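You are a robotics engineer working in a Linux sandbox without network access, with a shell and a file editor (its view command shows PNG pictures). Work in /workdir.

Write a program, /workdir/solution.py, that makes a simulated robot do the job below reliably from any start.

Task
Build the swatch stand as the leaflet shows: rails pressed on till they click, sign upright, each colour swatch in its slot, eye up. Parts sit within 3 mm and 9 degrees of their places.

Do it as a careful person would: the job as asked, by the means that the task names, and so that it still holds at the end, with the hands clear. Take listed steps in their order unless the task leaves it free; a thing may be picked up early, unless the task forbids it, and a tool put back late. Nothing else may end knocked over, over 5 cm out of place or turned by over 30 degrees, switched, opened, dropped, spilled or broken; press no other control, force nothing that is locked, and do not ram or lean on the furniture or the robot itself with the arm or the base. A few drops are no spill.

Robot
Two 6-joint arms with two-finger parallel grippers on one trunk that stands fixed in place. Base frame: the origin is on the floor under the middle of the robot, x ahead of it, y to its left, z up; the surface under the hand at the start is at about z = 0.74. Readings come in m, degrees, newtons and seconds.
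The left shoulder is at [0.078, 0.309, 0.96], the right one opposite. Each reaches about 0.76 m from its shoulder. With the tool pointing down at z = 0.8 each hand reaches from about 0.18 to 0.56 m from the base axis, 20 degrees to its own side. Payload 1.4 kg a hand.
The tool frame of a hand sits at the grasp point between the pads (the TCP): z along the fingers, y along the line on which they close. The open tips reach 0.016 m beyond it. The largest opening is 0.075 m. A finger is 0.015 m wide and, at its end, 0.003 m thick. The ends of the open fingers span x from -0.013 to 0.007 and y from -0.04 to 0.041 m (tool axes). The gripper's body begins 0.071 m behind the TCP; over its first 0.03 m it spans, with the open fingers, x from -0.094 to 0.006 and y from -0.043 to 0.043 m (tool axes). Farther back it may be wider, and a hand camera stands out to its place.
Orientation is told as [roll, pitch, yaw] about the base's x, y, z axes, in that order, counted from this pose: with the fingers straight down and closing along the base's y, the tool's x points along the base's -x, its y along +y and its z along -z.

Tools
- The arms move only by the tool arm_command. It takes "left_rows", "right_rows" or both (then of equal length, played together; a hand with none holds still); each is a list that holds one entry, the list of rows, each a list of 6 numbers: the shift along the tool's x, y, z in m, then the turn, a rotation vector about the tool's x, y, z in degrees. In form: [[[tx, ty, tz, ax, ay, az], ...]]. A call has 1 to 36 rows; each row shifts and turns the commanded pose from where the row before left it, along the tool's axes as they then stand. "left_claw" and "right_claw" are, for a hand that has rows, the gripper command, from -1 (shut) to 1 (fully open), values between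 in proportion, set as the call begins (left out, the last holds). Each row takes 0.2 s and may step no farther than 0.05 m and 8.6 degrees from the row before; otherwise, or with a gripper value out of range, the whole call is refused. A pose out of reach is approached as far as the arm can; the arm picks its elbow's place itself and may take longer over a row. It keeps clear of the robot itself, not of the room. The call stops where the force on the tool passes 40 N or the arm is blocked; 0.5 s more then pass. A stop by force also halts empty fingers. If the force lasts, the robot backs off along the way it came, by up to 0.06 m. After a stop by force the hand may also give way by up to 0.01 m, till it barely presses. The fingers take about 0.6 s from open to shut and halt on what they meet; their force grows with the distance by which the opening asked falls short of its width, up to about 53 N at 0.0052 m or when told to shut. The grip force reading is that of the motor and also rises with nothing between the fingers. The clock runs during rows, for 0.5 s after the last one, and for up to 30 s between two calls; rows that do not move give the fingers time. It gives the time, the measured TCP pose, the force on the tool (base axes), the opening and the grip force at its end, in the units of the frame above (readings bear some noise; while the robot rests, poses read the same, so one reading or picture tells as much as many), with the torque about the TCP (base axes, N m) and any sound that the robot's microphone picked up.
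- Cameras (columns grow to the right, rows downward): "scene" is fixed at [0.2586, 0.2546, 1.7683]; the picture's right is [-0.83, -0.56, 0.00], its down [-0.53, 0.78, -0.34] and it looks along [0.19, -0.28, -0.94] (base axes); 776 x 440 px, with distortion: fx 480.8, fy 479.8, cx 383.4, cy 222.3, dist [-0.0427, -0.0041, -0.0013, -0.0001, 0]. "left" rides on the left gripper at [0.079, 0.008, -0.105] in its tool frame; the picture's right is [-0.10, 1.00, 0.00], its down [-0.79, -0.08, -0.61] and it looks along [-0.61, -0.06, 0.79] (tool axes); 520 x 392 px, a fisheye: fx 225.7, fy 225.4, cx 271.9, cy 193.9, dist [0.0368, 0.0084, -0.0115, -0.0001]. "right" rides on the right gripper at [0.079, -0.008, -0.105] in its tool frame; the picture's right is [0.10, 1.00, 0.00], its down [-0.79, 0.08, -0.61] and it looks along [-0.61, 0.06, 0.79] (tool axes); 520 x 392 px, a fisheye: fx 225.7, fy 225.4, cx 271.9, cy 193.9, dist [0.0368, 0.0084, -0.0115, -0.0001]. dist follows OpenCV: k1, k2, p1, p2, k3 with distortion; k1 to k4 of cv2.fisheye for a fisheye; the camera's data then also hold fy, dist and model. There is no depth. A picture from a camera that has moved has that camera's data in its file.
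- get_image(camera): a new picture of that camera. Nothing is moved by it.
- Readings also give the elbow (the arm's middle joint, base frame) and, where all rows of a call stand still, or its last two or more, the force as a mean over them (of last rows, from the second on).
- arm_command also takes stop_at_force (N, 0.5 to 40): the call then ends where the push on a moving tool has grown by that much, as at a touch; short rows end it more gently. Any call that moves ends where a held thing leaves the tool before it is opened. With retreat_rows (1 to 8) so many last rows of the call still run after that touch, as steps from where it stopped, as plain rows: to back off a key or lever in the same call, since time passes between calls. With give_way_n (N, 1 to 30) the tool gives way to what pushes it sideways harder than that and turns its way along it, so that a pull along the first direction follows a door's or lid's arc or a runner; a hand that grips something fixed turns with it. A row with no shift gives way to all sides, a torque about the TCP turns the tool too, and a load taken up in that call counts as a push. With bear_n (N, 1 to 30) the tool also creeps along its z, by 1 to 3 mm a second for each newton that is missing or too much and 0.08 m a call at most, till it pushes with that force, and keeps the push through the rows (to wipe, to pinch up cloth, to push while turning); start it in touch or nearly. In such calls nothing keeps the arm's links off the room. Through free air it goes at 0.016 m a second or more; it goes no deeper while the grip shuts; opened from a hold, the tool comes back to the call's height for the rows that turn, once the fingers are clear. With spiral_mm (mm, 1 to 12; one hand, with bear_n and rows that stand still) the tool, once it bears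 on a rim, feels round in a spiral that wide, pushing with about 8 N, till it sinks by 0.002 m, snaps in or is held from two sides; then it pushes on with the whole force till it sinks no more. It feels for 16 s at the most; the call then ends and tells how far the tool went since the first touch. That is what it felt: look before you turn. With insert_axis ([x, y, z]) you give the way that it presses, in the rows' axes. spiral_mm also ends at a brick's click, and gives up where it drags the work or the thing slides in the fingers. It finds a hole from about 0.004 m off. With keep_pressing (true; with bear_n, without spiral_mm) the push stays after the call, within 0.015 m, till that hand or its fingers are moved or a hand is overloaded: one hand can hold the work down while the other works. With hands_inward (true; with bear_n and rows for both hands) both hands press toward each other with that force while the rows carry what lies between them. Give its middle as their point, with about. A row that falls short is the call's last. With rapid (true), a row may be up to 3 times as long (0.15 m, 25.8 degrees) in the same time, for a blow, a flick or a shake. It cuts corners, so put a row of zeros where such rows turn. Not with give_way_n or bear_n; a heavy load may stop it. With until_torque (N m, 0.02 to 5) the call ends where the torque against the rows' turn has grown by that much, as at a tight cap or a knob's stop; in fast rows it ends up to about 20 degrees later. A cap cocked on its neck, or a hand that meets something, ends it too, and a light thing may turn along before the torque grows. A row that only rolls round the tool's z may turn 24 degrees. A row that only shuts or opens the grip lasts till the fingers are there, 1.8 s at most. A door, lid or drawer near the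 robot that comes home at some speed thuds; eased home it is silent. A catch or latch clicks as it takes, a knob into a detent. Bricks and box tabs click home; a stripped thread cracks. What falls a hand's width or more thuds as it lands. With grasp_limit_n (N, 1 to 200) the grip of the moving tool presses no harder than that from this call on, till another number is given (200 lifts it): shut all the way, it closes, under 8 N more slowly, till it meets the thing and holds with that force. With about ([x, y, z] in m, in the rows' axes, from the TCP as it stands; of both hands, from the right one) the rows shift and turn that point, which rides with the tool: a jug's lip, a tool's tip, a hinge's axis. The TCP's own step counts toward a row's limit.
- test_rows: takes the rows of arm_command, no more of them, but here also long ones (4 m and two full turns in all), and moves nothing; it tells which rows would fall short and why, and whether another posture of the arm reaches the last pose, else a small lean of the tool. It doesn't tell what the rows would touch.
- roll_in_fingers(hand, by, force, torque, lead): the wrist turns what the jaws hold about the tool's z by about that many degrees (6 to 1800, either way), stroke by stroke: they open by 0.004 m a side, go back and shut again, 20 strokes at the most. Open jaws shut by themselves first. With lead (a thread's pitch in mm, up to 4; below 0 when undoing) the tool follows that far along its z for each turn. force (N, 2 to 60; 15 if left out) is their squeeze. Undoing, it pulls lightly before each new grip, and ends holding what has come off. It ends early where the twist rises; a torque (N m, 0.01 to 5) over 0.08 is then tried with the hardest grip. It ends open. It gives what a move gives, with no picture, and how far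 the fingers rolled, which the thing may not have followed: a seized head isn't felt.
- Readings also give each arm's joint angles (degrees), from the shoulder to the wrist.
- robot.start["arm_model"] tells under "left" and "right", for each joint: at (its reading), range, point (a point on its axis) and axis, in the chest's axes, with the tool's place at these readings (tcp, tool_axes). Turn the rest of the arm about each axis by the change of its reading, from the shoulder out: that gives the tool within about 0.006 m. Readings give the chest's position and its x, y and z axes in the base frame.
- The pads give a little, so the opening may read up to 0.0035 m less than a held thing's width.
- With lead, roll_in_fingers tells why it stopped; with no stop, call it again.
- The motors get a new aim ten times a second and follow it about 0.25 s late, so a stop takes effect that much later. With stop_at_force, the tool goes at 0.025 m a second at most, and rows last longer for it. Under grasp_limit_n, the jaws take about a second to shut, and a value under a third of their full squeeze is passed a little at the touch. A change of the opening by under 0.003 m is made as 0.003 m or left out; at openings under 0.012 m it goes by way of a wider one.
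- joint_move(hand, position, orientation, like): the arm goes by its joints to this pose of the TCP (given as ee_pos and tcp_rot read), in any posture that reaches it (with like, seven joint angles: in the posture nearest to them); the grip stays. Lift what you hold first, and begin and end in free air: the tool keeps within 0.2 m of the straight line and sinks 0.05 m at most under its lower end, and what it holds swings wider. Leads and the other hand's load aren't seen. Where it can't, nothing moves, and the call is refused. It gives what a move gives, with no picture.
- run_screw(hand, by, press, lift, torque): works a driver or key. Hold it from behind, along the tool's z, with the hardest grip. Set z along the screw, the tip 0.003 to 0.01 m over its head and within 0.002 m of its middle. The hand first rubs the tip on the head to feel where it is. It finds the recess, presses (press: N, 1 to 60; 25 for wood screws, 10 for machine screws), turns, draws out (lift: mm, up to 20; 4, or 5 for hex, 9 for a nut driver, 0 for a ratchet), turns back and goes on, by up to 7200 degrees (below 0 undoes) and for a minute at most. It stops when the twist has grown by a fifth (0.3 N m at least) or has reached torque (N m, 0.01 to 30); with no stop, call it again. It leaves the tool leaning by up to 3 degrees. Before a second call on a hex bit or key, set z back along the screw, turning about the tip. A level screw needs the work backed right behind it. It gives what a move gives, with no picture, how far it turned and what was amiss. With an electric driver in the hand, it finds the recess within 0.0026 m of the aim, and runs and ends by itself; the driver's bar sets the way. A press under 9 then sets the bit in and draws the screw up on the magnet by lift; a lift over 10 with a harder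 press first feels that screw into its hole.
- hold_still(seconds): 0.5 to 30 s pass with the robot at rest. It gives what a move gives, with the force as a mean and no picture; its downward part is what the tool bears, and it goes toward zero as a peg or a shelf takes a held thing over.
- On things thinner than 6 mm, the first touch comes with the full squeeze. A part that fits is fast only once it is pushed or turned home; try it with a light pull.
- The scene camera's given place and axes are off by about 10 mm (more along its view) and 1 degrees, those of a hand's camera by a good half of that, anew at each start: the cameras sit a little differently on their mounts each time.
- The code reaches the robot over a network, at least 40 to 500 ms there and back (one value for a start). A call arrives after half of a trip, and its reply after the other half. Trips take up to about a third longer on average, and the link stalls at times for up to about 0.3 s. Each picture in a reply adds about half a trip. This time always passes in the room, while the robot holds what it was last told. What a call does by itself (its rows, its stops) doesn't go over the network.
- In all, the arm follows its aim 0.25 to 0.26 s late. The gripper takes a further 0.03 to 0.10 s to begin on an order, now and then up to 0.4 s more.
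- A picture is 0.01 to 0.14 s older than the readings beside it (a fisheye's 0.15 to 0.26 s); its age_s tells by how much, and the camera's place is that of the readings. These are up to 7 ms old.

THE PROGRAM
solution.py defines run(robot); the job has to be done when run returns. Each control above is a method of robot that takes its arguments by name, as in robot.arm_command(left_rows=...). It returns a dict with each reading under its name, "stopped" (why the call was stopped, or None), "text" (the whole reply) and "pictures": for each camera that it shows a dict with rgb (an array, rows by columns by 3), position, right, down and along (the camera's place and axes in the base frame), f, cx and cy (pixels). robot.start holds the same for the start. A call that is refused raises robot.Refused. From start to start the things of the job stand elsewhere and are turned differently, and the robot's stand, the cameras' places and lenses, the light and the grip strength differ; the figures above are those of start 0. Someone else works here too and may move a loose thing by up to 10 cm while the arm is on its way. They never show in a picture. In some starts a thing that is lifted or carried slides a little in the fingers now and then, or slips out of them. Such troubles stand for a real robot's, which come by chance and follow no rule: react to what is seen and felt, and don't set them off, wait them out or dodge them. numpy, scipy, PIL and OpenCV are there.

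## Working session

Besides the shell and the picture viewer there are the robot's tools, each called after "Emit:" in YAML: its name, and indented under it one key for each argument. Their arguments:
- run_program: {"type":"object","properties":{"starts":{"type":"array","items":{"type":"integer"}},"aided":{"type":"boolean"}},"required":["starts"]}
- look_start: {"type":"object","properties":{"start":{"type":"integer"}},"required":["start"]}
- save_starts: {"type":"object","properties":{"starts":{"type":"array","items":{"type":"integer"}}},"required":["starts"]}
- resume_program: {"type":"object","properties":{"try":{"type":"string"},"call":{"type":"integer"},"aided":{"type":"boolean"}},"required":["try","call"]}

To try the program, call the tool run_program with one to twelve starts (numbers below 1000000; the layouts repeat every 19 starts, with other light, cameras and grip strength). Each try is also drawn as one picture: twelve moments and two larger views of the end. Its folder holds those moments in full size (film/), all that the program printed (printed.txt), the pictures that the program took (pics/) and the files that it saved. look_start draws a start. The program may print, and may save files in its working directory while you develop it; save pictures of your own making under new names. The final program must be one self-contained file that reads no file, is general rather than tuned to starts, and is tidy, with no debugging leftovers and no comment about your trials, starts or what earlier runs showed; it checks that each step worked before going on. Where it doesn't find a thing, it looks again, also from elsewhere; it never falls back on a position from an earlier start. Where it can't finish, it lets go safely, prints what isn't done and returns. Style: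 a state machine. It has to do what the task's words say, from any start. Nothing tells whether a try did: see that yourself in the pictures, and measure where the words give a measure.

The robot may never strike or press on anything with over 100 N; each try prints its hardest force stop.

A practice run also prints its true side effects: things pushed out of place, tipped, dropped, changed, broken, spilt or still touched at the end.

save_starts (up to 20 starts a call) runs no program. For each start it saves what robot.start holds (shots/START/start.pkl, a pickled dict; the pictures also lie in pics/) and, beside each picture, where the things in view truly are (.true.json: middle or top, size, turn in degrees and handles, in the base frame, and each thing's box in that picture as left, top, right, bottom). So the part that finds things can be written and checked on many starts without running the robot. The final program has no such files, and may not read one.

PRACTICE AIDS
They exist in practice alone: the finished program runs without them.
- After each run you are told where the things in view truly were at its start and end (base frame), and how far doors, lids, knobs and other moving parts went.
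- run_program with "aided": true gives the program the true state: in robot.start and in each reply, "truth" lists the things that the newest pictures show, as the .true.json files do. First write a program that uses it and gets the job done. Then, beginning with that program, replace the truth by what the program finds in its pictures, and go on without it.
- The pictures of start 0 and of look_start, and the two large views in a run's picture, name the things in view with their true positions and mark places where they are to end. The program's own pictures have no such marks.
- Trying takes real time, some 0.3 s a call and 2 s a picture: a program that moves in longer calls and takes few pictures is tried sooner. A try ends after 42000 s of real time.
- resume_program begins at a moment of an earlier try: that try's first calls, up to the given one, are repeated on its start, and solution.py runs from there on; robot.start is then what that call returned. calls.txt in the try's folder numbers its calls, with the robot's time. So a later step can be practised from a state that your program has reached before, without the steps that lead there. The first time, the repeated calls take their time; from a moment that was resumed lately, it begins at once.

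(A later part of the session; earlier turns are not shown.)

Emit:
run_program:
  starts: [243,245,235,201,227,246,225,244,247,248,249,250]

```text
start 243: the program ran to its end; ended at 1230 s after 541 calls; force stops 0; side effects: none; picture: runs/037_start243/film.png
truly, at the start (base frame, m): swatch stand plinth middle [0.496, 0.007, 0.753], turned 39.0 degrees; colour swatch middle [0.435, -0.375, 0.769], turned -90.0 degrees; colour swatch middle [0.495, 0.375, 0.769], turned -90.0 degrees; colour swatch middle [0.495, 0.235, 0.769], turned -90.0 degrees; colour swatch middle [0.495, -0.235, 0.769], turned -90.0 degrees; colour swatch middle [0.435, -0.235, 0.769], turned -90.0 degrees; colour swatch middle [0.495, 0.305, 0.769], turned -90.0 degrees; colour swatch middle [0.435, 0.305, 0.769], turned -90.0 degrees; colour swatch middle [0.435, 0.375, 0.769], turned -90.0 degrees; colour swatch middle [0.495, -0.305, 0.769], turned -90.0 degrees; colour swatch middle [0.435, 0.235, 0.769], turned -90.0 degrees; colour swatch middle [0.435, -0.305, 0.769], turned -90.0 degrees; colour swatch middle [0.495, -0.375, 0.769], turned -90.0 degrees; header sign middle [0.62, -0.305, 0.808], turned -90.0 degrees; low rail middle [0.555, 0.305, 0.752], turned -90.0 degrees; middle rail middle [0.555, -0.305, 0.76], turned -90.0 degrees
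truly, at the end (base frame, m): swatch stand plinth middle [0.357, 0.008, 0.753], turned 179.0 degrees; colour swatch middle [0.418, 0.069, 0.784], turned -2.0 degrees; colour swatch middle [0.378, 0.07, 0.784], turned 179.0 degrees; colour swatch middle [0.338, 0.071, 0.784], turned -2.0 degrees; colour swatch middle [0.298, 0.072, 0.784], turned 178.0 degrees; colour swatch middle [0.417, 0.02, 0.8], turned 178.0 degrees; colour swatch middle [0.377, 0.021, 0.8], turned -2.0 degrees; colour swatch middle [0.337, 0.021, 0.8], turned -2.0 degrees; colour swatch middle [0.296, 0.024, 0.8], turned 179.0 degrees; colour swatch middle [0.416, -0.027, 0.816], turned -2.0 degrees; colour swatch middle [0.375, -0.027, 0.816], turned -1.0 degrees; colour swatch middle [0.335, -0.025, 0.816], turned -2.0 degrees; colour swatch middle [0.296, -0.024, 0.816], turned -1.0 degrees; header sign middle [0.355, -0.07, 0.817], turned 179.0 degrees; low rail middle [0.358, 0.07, 0.761], turned -1.0 degrees; middle rail middle [0.357, 0.022, 0.769], turned -2.0 degrees

start 245: the program ran to its end; ended at 1474 s after 579 calls; force stops 0; side effects: none; picture: runs/037_start245/film.png
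truly, at the start (base frame, m): swatch stand plinth middle [0.454, 0.006, 0.753], turned -80.0 degrees; colour swatch middle [0.435, -0.375, 0.769], turned -90.0 degrees; colour swatch middle [0.504, 0.366, 0.769], turned -91.0 degrees; colour swatch middle [0.501, 0.226, 0.769], turned -91.0 degrees; colour swatch middle [0.495, -0.235, 0.769], turned -90.0 degrees; colour swatch middle [0.435, -0.235, 0.769], turned -90.0 degrees; colour swatch middle [0.502, 0.296, 0.769], turned -91.0 degrees; colour swatch middle [0.442, 0.297, 0.769], turned -91.0 degrees; colour swatch middle [0.444, 0.367, 0.769], turned -91.0 degrees; colour swatch middle [0.495, -0.305, 0.769], turned -90.0 degrees; colour swatch middle [0.441, 0.227, 0.769], turned -91.0 degrees; colour swatch middle [0.435, -0.305, 0.769], turned -90.0 degrees; colour swatch middle [0.495, -0.375, 0.769], turned -90.0 degrees; header sign middle [0.62, -0.305, 0.808], turned -90.0 degrees; low rail middle [0.562, 0.295, 0.752], turned -91.0 degrees; middle rail middle [0.524, -0.301, 0.755], turned 92.0 degrees
truly, at the end (base frame, m): swatch stand plinth middle [0.363, -0.002, 0.753], turned -178.0 degrees; colour swatch middle [0.421, 0.062, 0.784], turned 2.0 degrees; colour swatch middle [0.381, 0.061, 0.784], turned -179.0 degrees; colour swatch middle [0.341, 0.06, 0.784], turned 1.0 degrees; colour swatch middle [0.301, 0.058, 0.784], turned -179.0 degrees; colour swatch middle [0.422, 0.014, 0.8], turned -178.0 degrees; colour swatch middle [0.383, 0.013, 0.8], turned 2.0 degrees; colour swatch middle [0.342, 0.011, 0.8], turned -178.0 degrees; colour swatch middle [0.302, 0.01, 0.8], turned -178.0 degrees; colour swatch middle [0.424, -0.036, 0.816], turned 2.0 degrees; colour swatch middle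 [0.383, -0.034, 0.816], turned 2.0 degrees; colour swatch middle [0.344, -0.036, 0.816], turned 2.0 degrees; colour swatch middle [0.304, -0.038, 0.816], turned 1.0 degrees; header sign middle [0.366, -0.08, 0.817], turned -178.0 degrees; low rail middle [0.361, 0.06, 0.761], turned -178.0 degrees; middle rail middle [0.362, 0.012, 0.769], turned -178.0 degrees

start 235: the program ran to its end; ended at 1045 s after 318 calls; force stops 0; side effects: none; picture: runs/037_start235/film.png
truly, at the start (base frame, m): swatch stand plinth middle [0.542, 0.029, 0.753], turned -104.0 degrees; colour swatch middle [0.485, -0.325, 0.769], turned -90.0 degrees; colour swatch middle [0.545, 0.405, 0.769], turned -87.0 degrees; colour swatch middle [0.553, 0.265, 0.769], turned -87.0 degrees; colour swatch middle [0.545, -0.185, 0.769], turned -90.0 degrees; colour swatch middle [0.485, -0.185, 0.769], turned -90.0 degrees; colour swatch middle [0.549, 0.335, 0.769], turned -87.0 degrees; colour swatch middle [0.489, 0.331, 0.769], turned -87.0 degrees; colour swatch middle [0.485, 0.401, 0.769], turned -87.0 degrees; colour swatch middle [0.545, -0.255, 0.769], turned -90.0 degrees; colour swatch middle [0.494, 0.261, 0.769], turned -87.0 degrees; colour swatch middle [0.485, -0.255, 0.769], turned -90.0 degrees; colour swatch middle [0.545, -0.325, 0.769], turned -90.0 degrees; header sign middle [0.67, -0.255, 0.808], turned -90.0 degrees; low rail middle [0.609, 0.339, 0.752], turned -87.0 degrees; middle rail middle [0.605, -0.255, 0.76], turned -90.0 degrees
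truly, at the end (base frame, m): swatch stand plinth middle [0.351, -0.002, 0.753], turned -179.0 degrees; colour swatch middle [0.485, -0.325, 0.769], turned -90.0 degrees; colour swatch middle [0.545, 0.405, 0.769], turned -87.0 degrees; colour swatch middle [0.554, 0.265, 0.769], turned -87.0 degrees; colour swatch middle [0.545, -0.185, 0.769], turned -90.0 degrees; colour swatch middle [0.485, -0.185, 0.769], turned -90.0 degrees; colour swatch middle [0.549, 0.335, 0.769], turned -87.0 degrees; colour swatch middle [0.49, 0.331, 0.769], turned -87.0 degrees; colour swatch middle [0.485, 0.401, 0.769], turned -87.0 degrees; colour swatch middle [0.545, -0.255, 0.769], turned -90.0 degrees; colour swatch middle [0.494, 0.261, 0.769], turned -87.0 degrees; colour swatch middle [0.485, -0.255, 0.769], turned -90.0 degrees; colour swatch middle [0.545, -0.325, 0.769], turned -90.0 degrees; header sign middle [0.67, -0.255, 0.808], turned -90.0 degrees; low rail middle [0.35, 0.06, 0.761], turned -179.0 degrees; middle rail middle [0.351, 0.012, 0.769], turned -179.0 degrees
Not done: high rail, white swatch, grey swatch, brown swatch, black swatch, green swatch, teal swatch, blue swatch, purple swatch, red swatch, orange swatch, yellow swatch, pink swatch, sign

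start 201: the program ran to its end; ended at 1430 s after 579 calls; force stops 0; side effects: none; picture: runs/037_start201/film.png
truly, at the start (base frame, m): swatch stand plinth middle [0.47, 0.087, 0.753], turned 171.0 degrees; colour swatch middle [0.435, -0.325, 0.769], turned -90.0 degrees; colour swatch middle [0.495, 0.425, 0.769], turned -90.0 degrees; colour swatch middle [0.495, 0.285, 0.769], turned -90.0 degrees; colour swatch middle [0.495, -0.185, 0.769], turned -90.0 degrees; colour swatch middle [0.435, -0.185, 0.769], turned -90.0 degrees; colour swatch middle [0.495, 0.355, 0.769], turned -90.0 degrees; colour swatch middle [0.435, 0.355, 0.769], turned -90.0 degrees; colour swatch middle [0.435, 0.425, 0.769], turned -90.0 degrees; colour swatch middle [0.495, -0.255, 0.769], turned -90.0 degrees; colour swatch middle [0.435, 0.285, 0.769], turned -90.0 degrees; colour swatch middle [0.435, -0.255, 0.769], turned -90.0 degrees; colour swatch middle [0.495, -0.325, 0.769], turned -90.0 degrees; header sign middle [0.62, -0.255, 0.808], turned -90.0 degrees; low rail middle [0.563, 0.358, 0.752], turned 83.0 degrees; middle rail middle [0.532, -0.276, 0.755], turned -94.0 degrees
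truly, at the end (base frame, m): swatch stand plinth middle [0.364, 0.01, 0.753], turned -177.0 degrees; colour swatch middle [0.421, 0.074, 0.784], turned 2.0 degrees; colour swatch middle [0.381, 0.072, 0.784], turned -177.0 degrees; colour swatch middle [0.342, 0.071, 0.784], turned 2.0 degrees; colour swatch middle [0.301, 0.069, 0.784], turned -178.0 degrees; colour swatch middle [0.423, 0.026, 0.8], turned -178.0 degrees; colour swatch middle [0.384, 0.025, 0.8], turned -177.0 degrees; colour swatch middle [0.344, 0.023, 0.8], turned -177.0 degrees; colour swatch middle [0.304, 0.019, 0.8], turned -178.0 degrees; colour swatch middle [0.425, -0.021, 0.816], turned -178.0 degrees; colour swatch middle [0.386, -0.023, 0.816], turned 3.0 degrees; colour swatch middle [0.351, -0.025, 0.819], turned -177.0 degrees; colour swatch middle [0.306, -0.027, 0.816], turned 2.0 degrees; header sign middle [0.368, -0.068, 0.817], turned -177.0 degrees; low rail middle [0.361, 0.072, 0.761], turned 3.0 degrees; middle rail middle [0.364, 0.024, 0.769], turned -178.0 degrees

start 227: the program ran to its end; ended at 1389 s after 574 calls; force stops 0; side effects: none; picture: runs/037_start227/film.png
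truly, at the start (base frame, m): swatch stand plinth middle [0.496, -0.018, 0.753], turned -104.0 degrees; colour swatch middle [0.435, -0.375, 0.769], turned -90.0 degrees; colour swatch middle [0.502, 0.354, 0.769], turned -91.0 degrees; colour swatch middle [0.5, 0.214, 0.769], turned -91.0 degrees; colour swatch middle [0.495, -0.235, 0.769], turned -90.0 degrees; colour swatch middle [0.435, -0.235, 0.769], turned -90.0 degrees; colour swatch middle [0.501, 0.284, 0.769], turned -91.0 degrees; colour swatch middle [0.441, 0.285, 0.769], turned -91.0 degrees; colour swatch middle [0.442, 0.355, 0.769], turned -91.0 degrees; colour swatch middle [0.495, -0.305, 0.769], turned -90.0 degrees; colour swatch middle [0.44, 0.215, 0.769], turned -91.0 degrees; colour swatch middle [0.435, -0.305, 0.769], turned -90.0 degrees; colour swatch middle [0.495, -0.375, 0.769], turned -90.0 degrees; header sign middle [0.62, -0.305, 0.808], turned -90.0 degrees; low rail middle [0.561, 0.283, 0.752], turned -91.0 degrees; middle rail middle [0.546, -0.331, 0.755], turned -88.0 degrees
truly, at the end (base frame, m): swatch stand plinth middle [0.347, -0.001, 0.753], turned -177.0 degrees; colour swatch middle [0.404, 0.063, 0.784], turned 2.0 degrees; colour swatch middle [0.364, 0.061, 0.784], turned -177.0 degrees; colour swatch middle [0.324, 0.059, 0.784], turned 2.0 degrees; colour swatch middle [0.283, 0.058, 0.784], turned -177.0 degrees; colour swatch middle [0.405, 0.015, 0.8], turned -178.0 degrees; colour swatch middle [0.366, 0.014, 0.8], turned 2.0 degrees; colour swatch middle [0.326, 0.012, 0.8], turned 3.0 degrees; colour swatch middle [0.286, 0.01, 0.8], turned -177.0 degrees; colour swatch middle [0.408, -0.032, 0.816], turned -177.0 degrees; colour swatch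 middle [0.368, -0.034, 0.816], turned 3.0 degrees; colour swatch middle [0.328, -0.036, 0.816], turned 2.0 degrees; colour swatch middle [0.288, -0.038, 0.816], turned 2.0 degrees; header sign middle [0.351, -0.079, 0.817], turned -178.0 degrees; low rail middle [0.344, 0.061, 0.761], turned 3.0 degrees; middle rail middle [0.346, 0.013, 0.769], turned -177.0 degrees

start 246: the program ran to its end; ended at 1482 s after 561 calls; force stops 0; side effects: none; picture: runs/037_start246/film.png
truly, at the start (base frame, m): swatch stand plinth middle [0.496, -0.018, 0.753], turned -104.0 degrees; colour swatch middle [0.435, -0.375, 0.769], turned -90.0 degrees; colour swatch middle [0.502, 0.354, 0.769], turned -91.0 degrees; colour swatch middle [0.5, 0.214, 0.769], turned -91.0 degrees; colour swatch middle [0.495, -0.235, 0.769], turned -90.0 degrees; colour swatch middle [0.435, -0.235, 0.769], turned -90.0 degrees; colour swatch middle [0.501, 0.284, 0.769], turned -91.0 degrees; colour swatch middle [0.441, 0.285, 0.769], turned -91.0 degrees; colour swatch middle [0.442, 0.355, 0.769], turned -91.0 degrees; colour swatch middle [0.495, -0.305, 0.769], turned -90.0 degrees; colour swatch middle [0.44, 0.215, 0.769], turned -91.0 degrees; colour swatch middle [0.435, -0.305, 0.769], turned -90.0 degrees; colour swatch middle [0.495, -0.375, 0.769], turned -90.0 degrees; header sign middle [0.62, -0.305, 0.808], turned -90.0 degrees; low rail middle [0.561, 0.283, 0.752], turned -91.0 degrees; middle rail middle [0.546, -0.331, 0.755], turned -88.0 degrees
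truly, at the end (base frame, m): swatch stand plinth middle [0.348, -0.003, 0.753], turned -178.0 degrees; colour swatch middle [0.406, 0.061, 0.784], turned 2.0 degrees; colour swatch middle [0.366, 0.06, 0.784], turned -178.0 degrees; colour swatch middle [0.326, 0.059, 0.784], turned 2.0 degrees; colour swatch middle [0.286, 0.058, 0.784], turned -178.0 degrees; colour swatch middle [0.407, 0.015, 0.8], turned -178.0 degrees; colour swatch middle [0.368, 0.012, 0.8], turned 2.0 degrees; colour swatch middle [0.327, 0.011, 0.8], turned 2.0 degrees; colour swatch middle [0.288, 0.009, 0.8], turned -178.0 degrees; colour swatch middle [0.409, -0.034, 0.816], turned 2.0 degrees; colour swatch middle [0.369, -0.036, 0.816], turned 2.0 degrees; colour swatch middle [0.329, -0.037, 0.816], turned 1.0 degrees; colour swatch middle [0.289, -0.039, 0.816], turned 2.0 degrees; header sign middle [0.351, -0.077, 0.817], turned -178.0 degrees; low rail middle [0.346, 0.059, 0.761], turned 2.0 degrees; middle rail middle [0.348, 0.011, 0.769], turned -178.0 degrees

start 225: the program ran to its end; ended at 1290 s after 560 calls; force stops 0; side effects: none; picture: runs/037_start225/film.png
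truly, at the start (base frame, m): swatch stand plinth middle [0.562, 0.046, 0.753], turned -132.0 degrees; colour swatch middle [0.485, -0.325, 0.769], turned -90.0 degrees; colour swatch middle [0.551, 0.419, 0.769], turned -87.0 degrees; colour swatch middle [0.558, 0.279, 0.769], turned -87.0 degrees; colour swatch middle [0.545, -0.185, 0.769], turned -90.0 degrees; colour swatch middle [0.485, -0.185, 0.769], turned -90.0 degrees; colour swatch middle [0.555, 0.349, 0.769], turned -87.0 degrees; colour swatch middle [0.495, 0.346, 0.769], turned -87.0 degrees; colour swatch middle [0.491, 0.416, 0.769], turned -87.0 degrees; colour swatch middle [0.545, -0.255, 0.769], turned -90.0 degrees; colour swatch middle [0.498, 0.276, 0.769], turned -87.0 degrees; colour swatch middle [0.485, -0.255, 0.769], turned -90.0 degrees; colour swatch middle [0.545, -0.325, 0.769], turned -90.0 degrees; header sign middle [0.67, -0.255, 0.808], turned -90.0 degrees; low rail middle [0.615, 0.352, 0.752], turned -87.0 degrees; middle rail middle [0.605, -0.255, 0.76], turned -90.0 degrees
truly, at the end (base frame, m): swatch stand plinth middle [0.345, 0.006, 0.753], turned -178.0 degrees; colour swatch middle [0.402, 0.071, 0.784], turned 3.0 degrees; colour swatch middle [0.362, 0.069, 0.784], turned -177.0 degrees; colour swatch middle [0.323, 0.067, 0.784], turned 2.0 degrees; colour swatch middle [0.283, 0.065, 0.784], turned -177.0 degrees; colour swatch middle [0.405, 0.022, 0.8], turned -178.0 degrees; colour swatch middle [0.364, 0.021, 0.8], turned -177.0 degrees; colour swatch middle [0.324, 0.019, 0.8], turned -178.0 degrees; colour swatch middle [0.284, 0.017, 0.8], turned -178.0 degrees; colour swatch middle [0.406, -0.024, 0.816], turned -178.0 degrees; colour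 swatch middle [0.366, -0.027, 0.816], turned 2.0 degrees; colour swatch middle [0.327, -0.029, 0.816], turned -178.0 degrees; colour swatch middle [0.286, -0.031, 0.816], turned 2.0 degrees; header sign middle [0.349, -0.068, 0.817], turned -178.0 degrees; low rail middle [0.342, 0.068, 0.761], turned -177.0 degrees; middle rail middle [0.344, 0.02, 0.769], turned -178.0 degrees

start 244: the program ran to its end; ended at 1334 s after 562 calls; force stops 0; side effects: none; picture: runs/037_start244/film.png
truly, at the start (base frame, m): swatch stand plinth middle [0.562, 0.046, 0.753], turned -132.0 degrees; colour swatch middle [0.485, -0.325, 0.769], turned -90.0 degrees; colour swatch middle [0.551, 0.419, 0.769], turned -87.0 degrees; colour swatch middle [0.558, 0.279, 0.769], turned -87.0 degrees; colour swatch middle [0.545, -0.185, 0.769], turned -90.0 degrees; colour swatch middle [0.485, -0.185, 0.769], turned -90.0 degrees; colour swatch middle [0.555, 0.349, 0.769], turned -87.0 degrees; colour swatch middle [0.495, 0.346, 0.769], turned -87.0 degrees; colour swatch middle [0.491, 0.416, 0.769], turned -87.0 degrees; colour swatch middle [0.545, -0.255, 0.769], turned -90.0 degrees; colour swatch middle [0.498, 0.276, 0.769], turned -87.0 degrees; colour swatch middle [0.485, -0.255, 0.769], turned -90.0 degrees; colour swatch middle [0.545, -0.325, 0.769], turned -90.0 degrees; header sign middle [0.67, -0.255, 0.808], turned -90.0 degrees; low rail middle [0.615, 0.352, 0.752], turned -87.0 degrees; middle rail middle [0.605, -0.255, 0.76], turned -90.0 degrees
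truly, at the end (base frame, m): swatch stand plinth middle [0.345, 0.009, 0.753], turned -177.0 degrees; colour swatch middle [0.402, 0.074, 0.784], turned 2.0 degrees; colour swatch middle [0.362, 0.072, 0.784], turned -178.0 degrees; colour swatch middle [0.323, 0.071, 0.784], turned 2.0 degrees; colour swatch middle [0.283, 0.069, 0.784], turned -178.0 degrees; colour swatch middle [0.405, 0.026, 0.8], turned -178.0 degrees; colour swatch middle [0.364, 0.024, 0.8], turned -178.0 degrees; colour swatch middle [0.324, 0.022, 0.8], turned -178.0 degrees; colour swatch middle [0.284, 0.021, 0.8], turned -178.0 degrees; colour swatch middle [0.406, -0.022, 0.816], turned -177.0 degrees; colour swatch middle [0.366, -0.024, 0.816], turned 2.0 degrees; colour swatch middle [0.326, -0.026, 0.816], turned -177.0 degrees; colour swatch middle [0.286, -0.027, 0.816], turned 2.0 degrees; header sign middle [0.349, -0.072, 0.817], turned -177.0 degrees; low rail middle [0.342, 0.071, 0.761], turned -177.0 degrees; middle rail middle [0.344, 0.023, 0.769], turned -178.0 degrees

start 247: the program ran to its end; ended at 1301 s after 550 calls; force stops 0; side effects: none; picture: runs/037_start247/film.png
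truly, at the start (base frame, m): swatch stand plinth middle [0.468, 0.013, 0.753], turned -165.0 degrees; colour swatch middle [0.435, -0.375, 0.769], turned -90.0 degrees; colour swatch middle [0.504, 0.371, 0.769], turned -93.0 degrees; colour swatch middle [0.496, 0.232, 0.769], turned -93.0 degrees; colour swatch middle [0.495, -0.235, 0.769], turned -90.0 degrees; colour swatch middle [0.435, -0.235, 0.769], turned -90.0 degrees; colour swatch middle [0.5, 0.302, 0.769], turned -93.0 degrees; colour swatch middle [0.44, 0.305, 0.769], turned -93.0 degrees; colour swatch middle [0.444, 0.375, 0.769], turned -93.0 degrees; colour swatch middle [0.495, -0.305, 0.769], turned -90.0 degrees; colour swatch middle [0.437, 0.235, 0.769], turned -93.0 degrees; colour swatch middle [0.435, -0.305, 0.769], turned -90.0 degrees; colour swatch middle [0.495, -0.375, 0.769], turned -90.0 degrees; header sign middle [0.62, -0.305, 0.808], turned -90.0 degrees; low rail middle [0.56, 0.298, 0.752], turned -93.0 degrees; middle rail middle [0.555, -0.305, 0.76], turned -90.0 degrees
truly, at the end (base frame, m): swatch stand plinth middle [0.359, -0.004, 0.753], turned 179.0 degrees; colour swatch middle [0.419, 0.057, 0.784], turned -1.0 degrees; colour swatch middle [0.38, 0.057, 0.784], turned 180.0 degrees; colour swatch middle [0.339, 0.058, 0.784], turned -1.0 degrees; colour swatch middle [0.299, 0.059, 0.784], turned 179.0 degrees; colour swatch middle [0.419, 0.009, 0.8], turned 178.0 degrees; colour swatch middle [0.379, 0.009, 0.8], turned 179.0 degrees; colour swatch middle [0.339, 0.01, 0.8], turned 179.0 degrees; colour swatch middle [0.299, 0.011, 0.8], turned 179.0 degrees; colour swatch middle [0.418, -0.039, 0.816], turned -1.0 degrees; colour swatch middle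 [0.378, -0.039, 0.816], turned 0.0 degrees; colour swatch middle [0.338, -0.038, 0.816], turned -1.0 degrees; colour swatch middle [0.298, -0.038, 0.816], turned -1.0 degrees; header sign middle [0.358, -0.082, 0.817], turned 179.0 degrees; low rail middle [0.36, 0.058, 0.761], turned 179.0 degrees; middle rail middle [0.359, 0.01, 0.769], turned -1.0 degrees

start 248: the program ran to its end; ended at 1504 s after 560 calls; force stops 0; side effects: none; picture: runs/037_start248/film.png
truly, at the start (base frame, m): swatch stand plinth middle [0.467, 0.039, 0.753], turned -179.0 degrees; colour swatch middle [0.435, -0.321, 0.769], turned -91.0 degrees; colour swatch middle [0.506, 0.422, 0.769], turned -93.0 degrees; colour swatch middle [0.499, 0.282, 0.769], turned -93.0 degrees; colour swatch middle [0.498, -0.182, 0.769], turned -91.0 degrees; colour swatch middle [0.438, -0.181, 0.769], turned -91.0 degrees; colour swatch middle [0.503, 0.352, 0.769], turned -93.0 degrees; colour swatch middle [0.443, 0.355, 0.769], turned -93.0 degrees; colour swatch middle [0.446, 0.425, 0.769], turned -93.0 degrees; colour swatch middle [0.496, -0.252, 0.769], turned -91.0 degrees; colour swatch middle [0.439, 0.285, 0.769], turned -93.0 degrees; colour swatch middle [0.436, -0.251, 0.769], turned -91.0 degrees; colour swatch middle [0.495, -0.322, 0.769], turned -91.0 degrees; header sign middle [0.621, -0.255, 0.808], turned -91.0 degrees; low rail middle [0.563, 0.349, 0.752], turned -93.0 degrees; middle rail middle [0.556, -0.253, 0.76], turned -91.0 degrees
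truly, at the end (base frame, m): swatch stand plinth middle [0.363, 0.013, 0.753], turned -176.0 degrees; colour swatch middle [0.418, 0.078, 0.784], turned 4.0 degrees; colour swatch middle [0.378, 0.077, 0.784], turned -177.0 degrees; colour swatch middle [0.338, 0.074, 0.784], turned -177.0 degrees; colour swatch middle [0.298, 0.071, 0.784], turned -176.0 degrees; colour swatch middle [0.422, 0.034, 0.8], turned -176.0 degrees; colour swatch middle [0.381, 0.029, 0.8], turned -177.0 degrees; colour swatch middle [0.342, 0.026, 0.8], turned -177.0 degrees; colour swatch middle [0.302, 0.023, 0.8], turned -177.0 degrees; colour swatch middle [0.425, -0.016, 0.816], turned -176.0 degrees; colour swatch middle [0.386, -0.019, 0.816], turned -176.0 degrees; colour swatch middle [0.345, -0.022, 0.816], turned -176.0 degrees; colour swatch middle [0.305, -0.025, 0.816], turned 4.0 degrees; header sign middle [0.369, -0.064, 0.817], turned -176.0 degrees; low rail middle [0.358, 0.075, 0.761], turned 4.0 degrees; middle rail middle [0.362, 0.027, 0.769], turned -176.0 degrees

start 249: the program ran to its end; ended at 1282 s after 531 calls; force stops 0; side effects: none; picture: runs/037_start249/film.png
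truly, at the start (base frame, m): swatch stand plinth middle [0.478, 0.052, 0.753], turned -177.0 degrees; colour swatch middle [0.435, -0.325, 0.769], turned -90.0 degrees; colour swatch middle [0.495, 0.425, 0.769], turned -90.0 degrees; colour swatch middle [0.495, 0.285, 0.769], turned -90.0 degrees; colour swatch middle [0.495, -0.185, 0.769], turned -90.0 degrees; colour swatch middle [0.435, -0.185, 0.769], turned -90.0 degrees; colour swatch middle [0.495, 0.355, 0.769], turned -90.0 degrees; colour swatch middle [0.435, 0.355, 0.769], turned -90.0 degrees; colour swatch middle [0.435, 0.425, 0.769], turned -90.0 degrees; colour swatch middle [0.495, -0.255, 0.769], turned -90.0 degrees; colour swatch middle [0.435, 0.285, 0.769], turned -90.0 degrees; colour swatch middle [0.435, -0.255, 0.769], turned -90.0 degrees; colour swatch middle [0.495, -0.325, 0.769], turned -90.0 degrees; header sign middle [0.62, -0.255, 0.808], turned -90.0 degrees; low rail middle [0.555, 0.355, 0.752], turned -90.0 degrees; middle rail middle [0.555, -0.255, 0.76], turned -90.0 degrees
truly, at the end (base frame, m): swatch stand plinth middle [0.36, 0.005, 0.753], turned -177.0 degrees; colour swatch middle [0.416, 0.07, 0.784], turned 3.0 degrees; colour swatch middle [0.376, 0.068, 0.784], turned -177.0 degrees; colour swatch middle [0.336, 0.065, 0.784], turned 2.0 degrees; colour swatch middle [0.296, 0.063, 0.784], turned -177.0 degrees; colour swatch middle [0.419, 0.022, 0.8], turned -177.0 degrees; colour swatch middle [0.379, 0.02, 0.8], turned -177.0 degrees; colour swatch middle [0.339, 0.017, 0.8], turned -177.0 degrees; colour swatch middle [0.298, 0.015, 0.8], turned -177.0 degrees; colour swatch middle [0.421, -0.028, 0.816], turned -177.0 degrees; colour swatch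 middle [0.382, -0.028, 0.816], turned 3.0 degrees; colour swatch middle [0.341, -0.032, 0.816], turned -177.0 degrees; colour swatch middle [0.301, -0.033, 0.816], turned 3.0 degrees; header sign middle [0.364, -0.073, 0.817], turned -177.0 degrees; low rail middle [0.356, 0.066, 0.761], turned -177.0 degrees; middle rail middle [0.359, 0.019, 0.769], turned -177.0 degrees

start 250: the program ran to its end; ended at 1786 s after 704 calls; force stops 0; side effects: none; picture: runs/037_start250/film.png
truly, at the start (base frame, m): swatch stand plinth middle [0.523, 0.069, 0.753], turned 37.0 degrees; colour swatch middle [0.435, -0.325, 0.769], turned -90.0 degrees; colour swatch middle [0.495, 0.425, 0.769], turned -90.0 degrees; colour swatch middle [0.495, 0.285, 0.769], turned -90.0 degrees; colour swatch middle [0.495, -0.185, 0.769], turned -90.0 degrees; colour swatch middle [0.435, -0.185, 0.769], turned -90.0 degrees; colour swatch middle [0.495, 0.355, 0.769], turned -90.0 degrees; colour swatch middle [0.435, 0.355, 0.769], turned -90.0 degrees; colour swatch middle [0.435, 0.425, 0.769], turned -90.0 degrees; colour swatch middle [0.495, -0.255, 0.769], turned -90.0 degrees; colour swatch middle [0.435, 0.285, 0.769], turned -90.0 degrees; colour swatch middle [0.435, -0.255, 0.769], turned -90.0 degrees; colour swatch middle [0.495, -0.325, 0.769], turned -90.0 degrees; header sign middle [0.62, -0.255, 0.808], turned -90.0 degrees; low rail middle [0.513, 0.376, 0.752], turned 90.0 degrees; middle rail middle [0.555, -0.255, 0.76], turned -90.0 degrees
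truly, at the end (base frame, m): swatch stand plinth middle [0.35, 0.02, 0.753], turned 180.0 degrees; colour swatch middle [0.41, 0.081, 0.784], turned 0.0 degrees; colour swatch middle [0.37, 0.082, 0.784], turned 179.0 degrees; colour swatch middle [0.33, 0.082, 0.784], turned -1.0 degrees; colour swatch middle [0.29, 0.083, 0.784], turned 180.0 degrees; colour swatch middle [0.411, 0.033, 0.8], turned -180.0 degrees; colour swatch middle [0.352, 0.058, 0.764], turned 90.0 degrees; colour swatch middle [0.33, 0.034, 0.8], turned 180.0 degrees; colour swatch middle [0.29, 0.033, 0.8], turned 180.0 degrees; colour swatch middle [0.41, -0.014, 0.816], turned -180.0 degrees; colour swatch middle [0.37, -0.016, 0.816], turned 0.0 degrees; colour swatch middle [0.33, -0.015, 0.816], turned 179.0 degrees; colour swatch middle [0.291, -0.014, 0.816], turned -1.0 degrees; header sign middle [0.351, -0.058, 0.817], turned 180.0 degrees; low rail middle [0.35, 0.082, 0.761], turned 0.0 degrees; middle rail middle [0.35, 0.034, 0.769], turned 180.0 degrees
Not done: teal swatch
```

```bash
cd /workdir; python3 dev/sm.py 037 | cut -c1-1500
```

```text
** 037_start201
 draw-p.. ; 115 highR l in8.8 f1.7 <snap> ; 146 whit r in6.3 f-0.9 |0.83 z0.7 r2.9 ; 175 grey l in5.1 f-3.4 |0.89 z-1.1 r-3. ; 204 brow r in1.3 |0.0 z0. r0. |0.42 z1.4 r-2.. ; 264 gree r in8.2 f0.8 |0.87 z-0.7 r-2.6... ; 371 red r in7.7 f0.7 |0.9 z-0.1 r0.4.. ; 450 pink r in7.7 f-0. |0.71 z0. r0.2 draw-t ; 495 sign r |0.69 z0.3 r0.2 draw-t,,, i.51/0.3, i.58/0.6, i.47/4.4 i.0/0. i.73/12. i.4/3.4,,,,,
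end 579 t 1429.6 cpu 148.73 plinth [353.1  10.  740.5] -177.52
** 037_start225
 draw-p draw-p ; 58 lowR l in9. f2.4 <snap> ; 88 middR r in10.3 f4.2 <snap>. ; 146 whit r in5.4 f0.4 |0.84 z-0.7 r-0.7........ ; 387 oran l in7.9 f0.2 |0.86 z-0.8 r-1.8.. draw-t ; 486 sign r |0.93 z-1. r2.7 draw-t,,, i.59/-1.5,,,,,,,,,
end 560 t 1289.8 cpu 121.75 plinth [358.    7.2 742.1] -177.74
** 037_start227
 !24 find_plinth: the plinth has moved! draw-p !30 draw_plinth: the plinth has moved! draw-p ; 50 lowR l in4.9 <snap>. ; 124 highR l in9.4 f4.4 <snap> ; 157 whit r in6.9 f-0.4 |0.89 z-0. r-3.9 ; 184 grey l in0.9 |0.57 z0.3 r1. ; 210 brow r in7.2 f0.5 |0.86 z-0.4 r0.6.... ; 348 purp l in8.8 f1. |0.87 z0.1 r-0.8.. ; 428 yell l in8.2 f1.1 |0.85 z-0.4 r-2. ; 458 pink r in7.5 f0.2 |0.79 z-0.1 r-2.1 draw-t ; 502 sign r |0.94 z-0.8 r-0.7 draw-t,,,,,,,,,,,,,
end 574 t 1389.1 cpu 124.53 plinth [355.6 -23.  740.8] 178.8
** 037_start235
 draw-p !30 draw_plinth: the plinth has moved! draw-p.. ; 109 highR l in11. f5.9 f5.1 !137 press: the high rail does not click! in11. f9.1 f8.8 f9.2 f5.1 !157 press: the high rail does not click! in10.9 f8.7 f5.1 !177 press: the high rail does not click! in11.3 f9.5 f9. f9.3 f5.5 !197 press: the high rail does not click! in11.5 f9.4 f9.4 f9.3 f9.4 f5.7 f5.3 !219 press: the high rail does not click! in11.1 f9.2 f8.8 f8.8 f8.6 f5.1 !241 press: the high rail does not click! in11.3 f5.9 f5.3 !261 press: the high rail does not click! in11.6 f9.6 f8.9 f9.4 f9.4 f8.8 f8.7 f9.2 f9.3 f8.4 !278 feel: the high rail does not go in! in11.6 f9.5 f9.1 f9.2 f9.3 f8.6 f8.8 f9. f8.8 f8. !301 feel: the high rail does not go in!
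end 318 t 1044.7 cpu 93.97 plinth [346.7  -2.5 741. ] -178.29
** 037_start243
 draw-p... ; 126 whit r in6.6 f-0.7 |0.89 z0. r0.9 ; 155 grey l in8.4 f0.9 |0.9 z-1.2 r-1.5......... ; 426 pink r in4.7 f0.3 |0.74 z0.4 r1. draw-t ; 468 sign r |0.9 z0.3 r0.1 draw-t,,,,,,,,,,,,,
end 541 t 1229.8 cpu 119.68 plinth [349.5   9.2 741.5] 178.7
** 037_start244
 draw-p draw-p ; 59 lowR l in8.9 f1.9 <snap>. ; 116 highR l in9.2 f2.7 <snap> ; 144 whit r in8.2 f0.5 |0.86 z-0.2 r-1.5..... ; 306 blue l in8. f-0.6 |0.9 z-0.7 r-2.4. ; 360 red r in4.6 f2.7 |0.88 z-1.1 r-3.3.. ; 445 pink r in8.6 f2.3 |0.82 z-0.9 r-2.3 draw-t ; 487 sign r |0.93 z-0.8 r-3.8 draw-t,,,,,,,,,,,,,
end 562 t 1334.2 cpu 120.87 plinth [358.1  10.6 742. ] -177.61
** 037_start245
 draw-p draw-p. ; 91 middR r !91 pick: the middle rail has moved!. ; 141 highR l in9.3 f2.6 <snap>. ; 199 grey l in8. f0.4 |0.89 z-1.4 r-0.6.. ; 279 gree r in4.3 |0.9 z-1.7 r-3.1.. ; 359 purp l in7.7 f1.1 |0.9 z-0.6 r-1.3... ; 462 pink r in7.5 f-0.1 |0.84 z-0.3 r0.1 draw-t ; 504 sign r |0.81 z-0.6 r-0.6 draw-t,,,,, i.57/-0.1,,,,,,,
end 579 t 1473.9 cpu 174.45 plinth [357.5   1.5 741.1] -177.6
** 037_start246
 !24 find_plinth: the plinth has moved! draw-p. ; 74 middR r in9.5 f2.4 <snap>... ; 203 brow r in7.5 f0.5 |0.86 z-0.8 r0.8... ; 310 blue l in7.5 f0.9 |0.89 z-0.1 r-1.3... ; 417 yell l in8.1 f1.3 |0.86 z-0.6 r-2.4 ; 446 pink r in7.3 f0.3 |0.76 z0.2 r-0.8 draw-t ; 486 sign r |0.89 z-0.9 r2.6 draw-t,,, i.42/-2.3,,,,,,,,,
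end 561 t 1482.3 cpu 121.12 plinth [356.9 -24.2 740.9] 178.27
** 037_start247
 draw-p. ; 71 middR r in6.8 f1.9 <snap> ; 100 highR l in9. f2.7 <snap>.. ; 183 brow r in8.9 f0.3 |0.89 z-1.2 r-1... ; 267 teal l in8.4 f1. |0.89 z-1.2 r-2.9... ; 377 oran l in8.6 f0.8 |0.89 z0.4 r-0.8.. draw-t ; 475 sign r |0.93 z-0.6 r-0.6 draw-t i.59/-0.8,,,,,,,,,,,,
end 550 t 1301.0 cpu 120.12 plinth [362.7  -8.5 740.6] 178.21
** 037_start248
 draw-p ; 42 lowR l in9.7 f3.6 <snap>. ; 103 highR l !103 pick: the high rail has moved!...... ; 286 teal l in9.8 f0.4 |0.88 z-1.1 r-3.4.. ; 364 red r in7.6 f0.4 |0.85 z-0.5 r-3... ; 444 pink r in7.8 f0.9 |0.79 z0.2 r0.1 draw-t ; 484 sign r |0.94 z-0.7 r-0.7 draw-t,,,,,,,,,,,,,
end 560 t 1503.9 cpu 126.88 plinth [356.8   6.7 741.3] -177.22
** 037_start249
 draw-p.... ; 148 grey l in6.7 f-0.6 |0.77 z0.5 r-0.4 ; 175 brow r in7.3 f-0.1 |0.83 z-0.3 r-1.2 ; 202 blac r in7.8 f0.6 |0.86 z-1.1 r-2.5.. ; 284 blue l in7.4 f0.4 |0.89 z-0.2 r-2. ; 311 purp l in7.6 f0.8 |0.89 z-0.1 r-1.5. ; 364 oran l in7.5 f0. |0.88 z-0.5 r-2.6.. draw-t ; 459 sign r |0.91 z-1.2 r-1.1 draw-t,,,,,,,,,,,,,
end 531 t 1281.5 cpu 118.86 plinth [358.7  -2.5 740.4] -178.41
** 037_start250
 draw-p draw-p ; 56 lowR l..... ; 207 brow r in8.7 f0.9 |0.87 z-0.5 r-0.6. ; 262 gree r in7.6 f0.5 |0.86 z-1.1 r-2. ; 291 teal l !302 carry: the teal swatch is not to be seen in the fingers! !312 carry: the teal swatch is not to be seen in the fingers! in11.3 f11.4 f11.8 f2.2 |0.0 z0. r0. |0.44 z-9. r6.9 |0.5 z-6.8 r6. |0.45 z-8.6 r-6.3 |0.52 z-9. r6.1 !339 check: the teal swatch is not in its place!~~~~~~ loc teal swatch 0.0 ; 406 blue l in12.5 f12.8 f12.6 f12.8 f12.8 f12.4 f12.6 f10.3 f10.3 f10.4 !430 feel: the blue swatch does not go in! in7.8 f1.1 |0.91 z-0.7 r-2.4 ; 460 purp l in7.2 f1.3 |0.89 z-0.2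 r-1.7.. ; 540 yell l in7.6 f1. |0.86 z-0.6 r-2.5 ; 569 pink r in8.8 f1.6 |0.68 z-0.2 r1.4 draw-t ; 611 sign r |0.93 z-0.9 r-0.7 draw-t i.57/-1.5,,,,,,,,,,,
end 704 t 1785.9 cpu 258.1 plinth [343.7  11.8 741. ] 179.06
```

```bash
cd /workdir; cat solution.py; ls; ls dev; ls runs | tail -15; wc -l src/*
```

```text
import sys;sys.path.insert(0,'/workdir/dev')
from devw import run
dev
k0.py
mont.py
pics
runs
shots
solution.py
src
start0
v
__pycache__
ar0.py
b1.py
b2.py
b3.py
bm0.py
bm1.py
bm2.py
bm3.py
cal0.py
cal15.pkl
ck0.py
ck1.py
ck2.py
cl0.py
cn0.py
cn1.py
cn2.py
cn3.py
cn4.py
cn5.py
devw.py
drop.py
ed.py
ends.py
fake.py
fing.pkl
g1.py
g2.py
g3.py
g4.py
g5.py
g6.py
g7.py
g8.py
g9.py
h0.py
k1.py
k2.py
kin.py
kt0.py
lc0.py
lc1.py
lc2.py
lc3.py
lc4.py
lc5.py
lc6.py
lk0.py
lk1.py
lm.py
marks.pk
mk.py
nv0.py
o1.py
o2.py
o3.py
os0.py
os1.py
pg0.py
pv.py
pv.tmp
q1.py
q2.py
q3.py
q4.py
q5.py
ri0.py
rp.py
s1.py
s2.py
s3.py
say.txt
sl0.py
sl1.py
sm.py
stub.sh
su0.py
su1.py
sw0.py
t1.py
t2.py
t3.py
t4.py
t5.py
t6.py
t7.py
t8.py
t9.py
tr0.py
ts0.py
ts1.py
ts2.py
vis0.py
vis1.py
w1.py
w2.py
z.py
037_start243
037_start244
037_start245
037_start246
037_start247
037_start248
037_start249
037_start250
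fake_start0
fake_start1
fake_start11
fake_start13
fake_start3
fake_start4
fake_start7
      0 src/__pycache__
   1009 src/a_base.py
    310 src/b_rig.py
    784 src/c_job.py
   2103 totalwc: src/__pycache__: Is a directory
```

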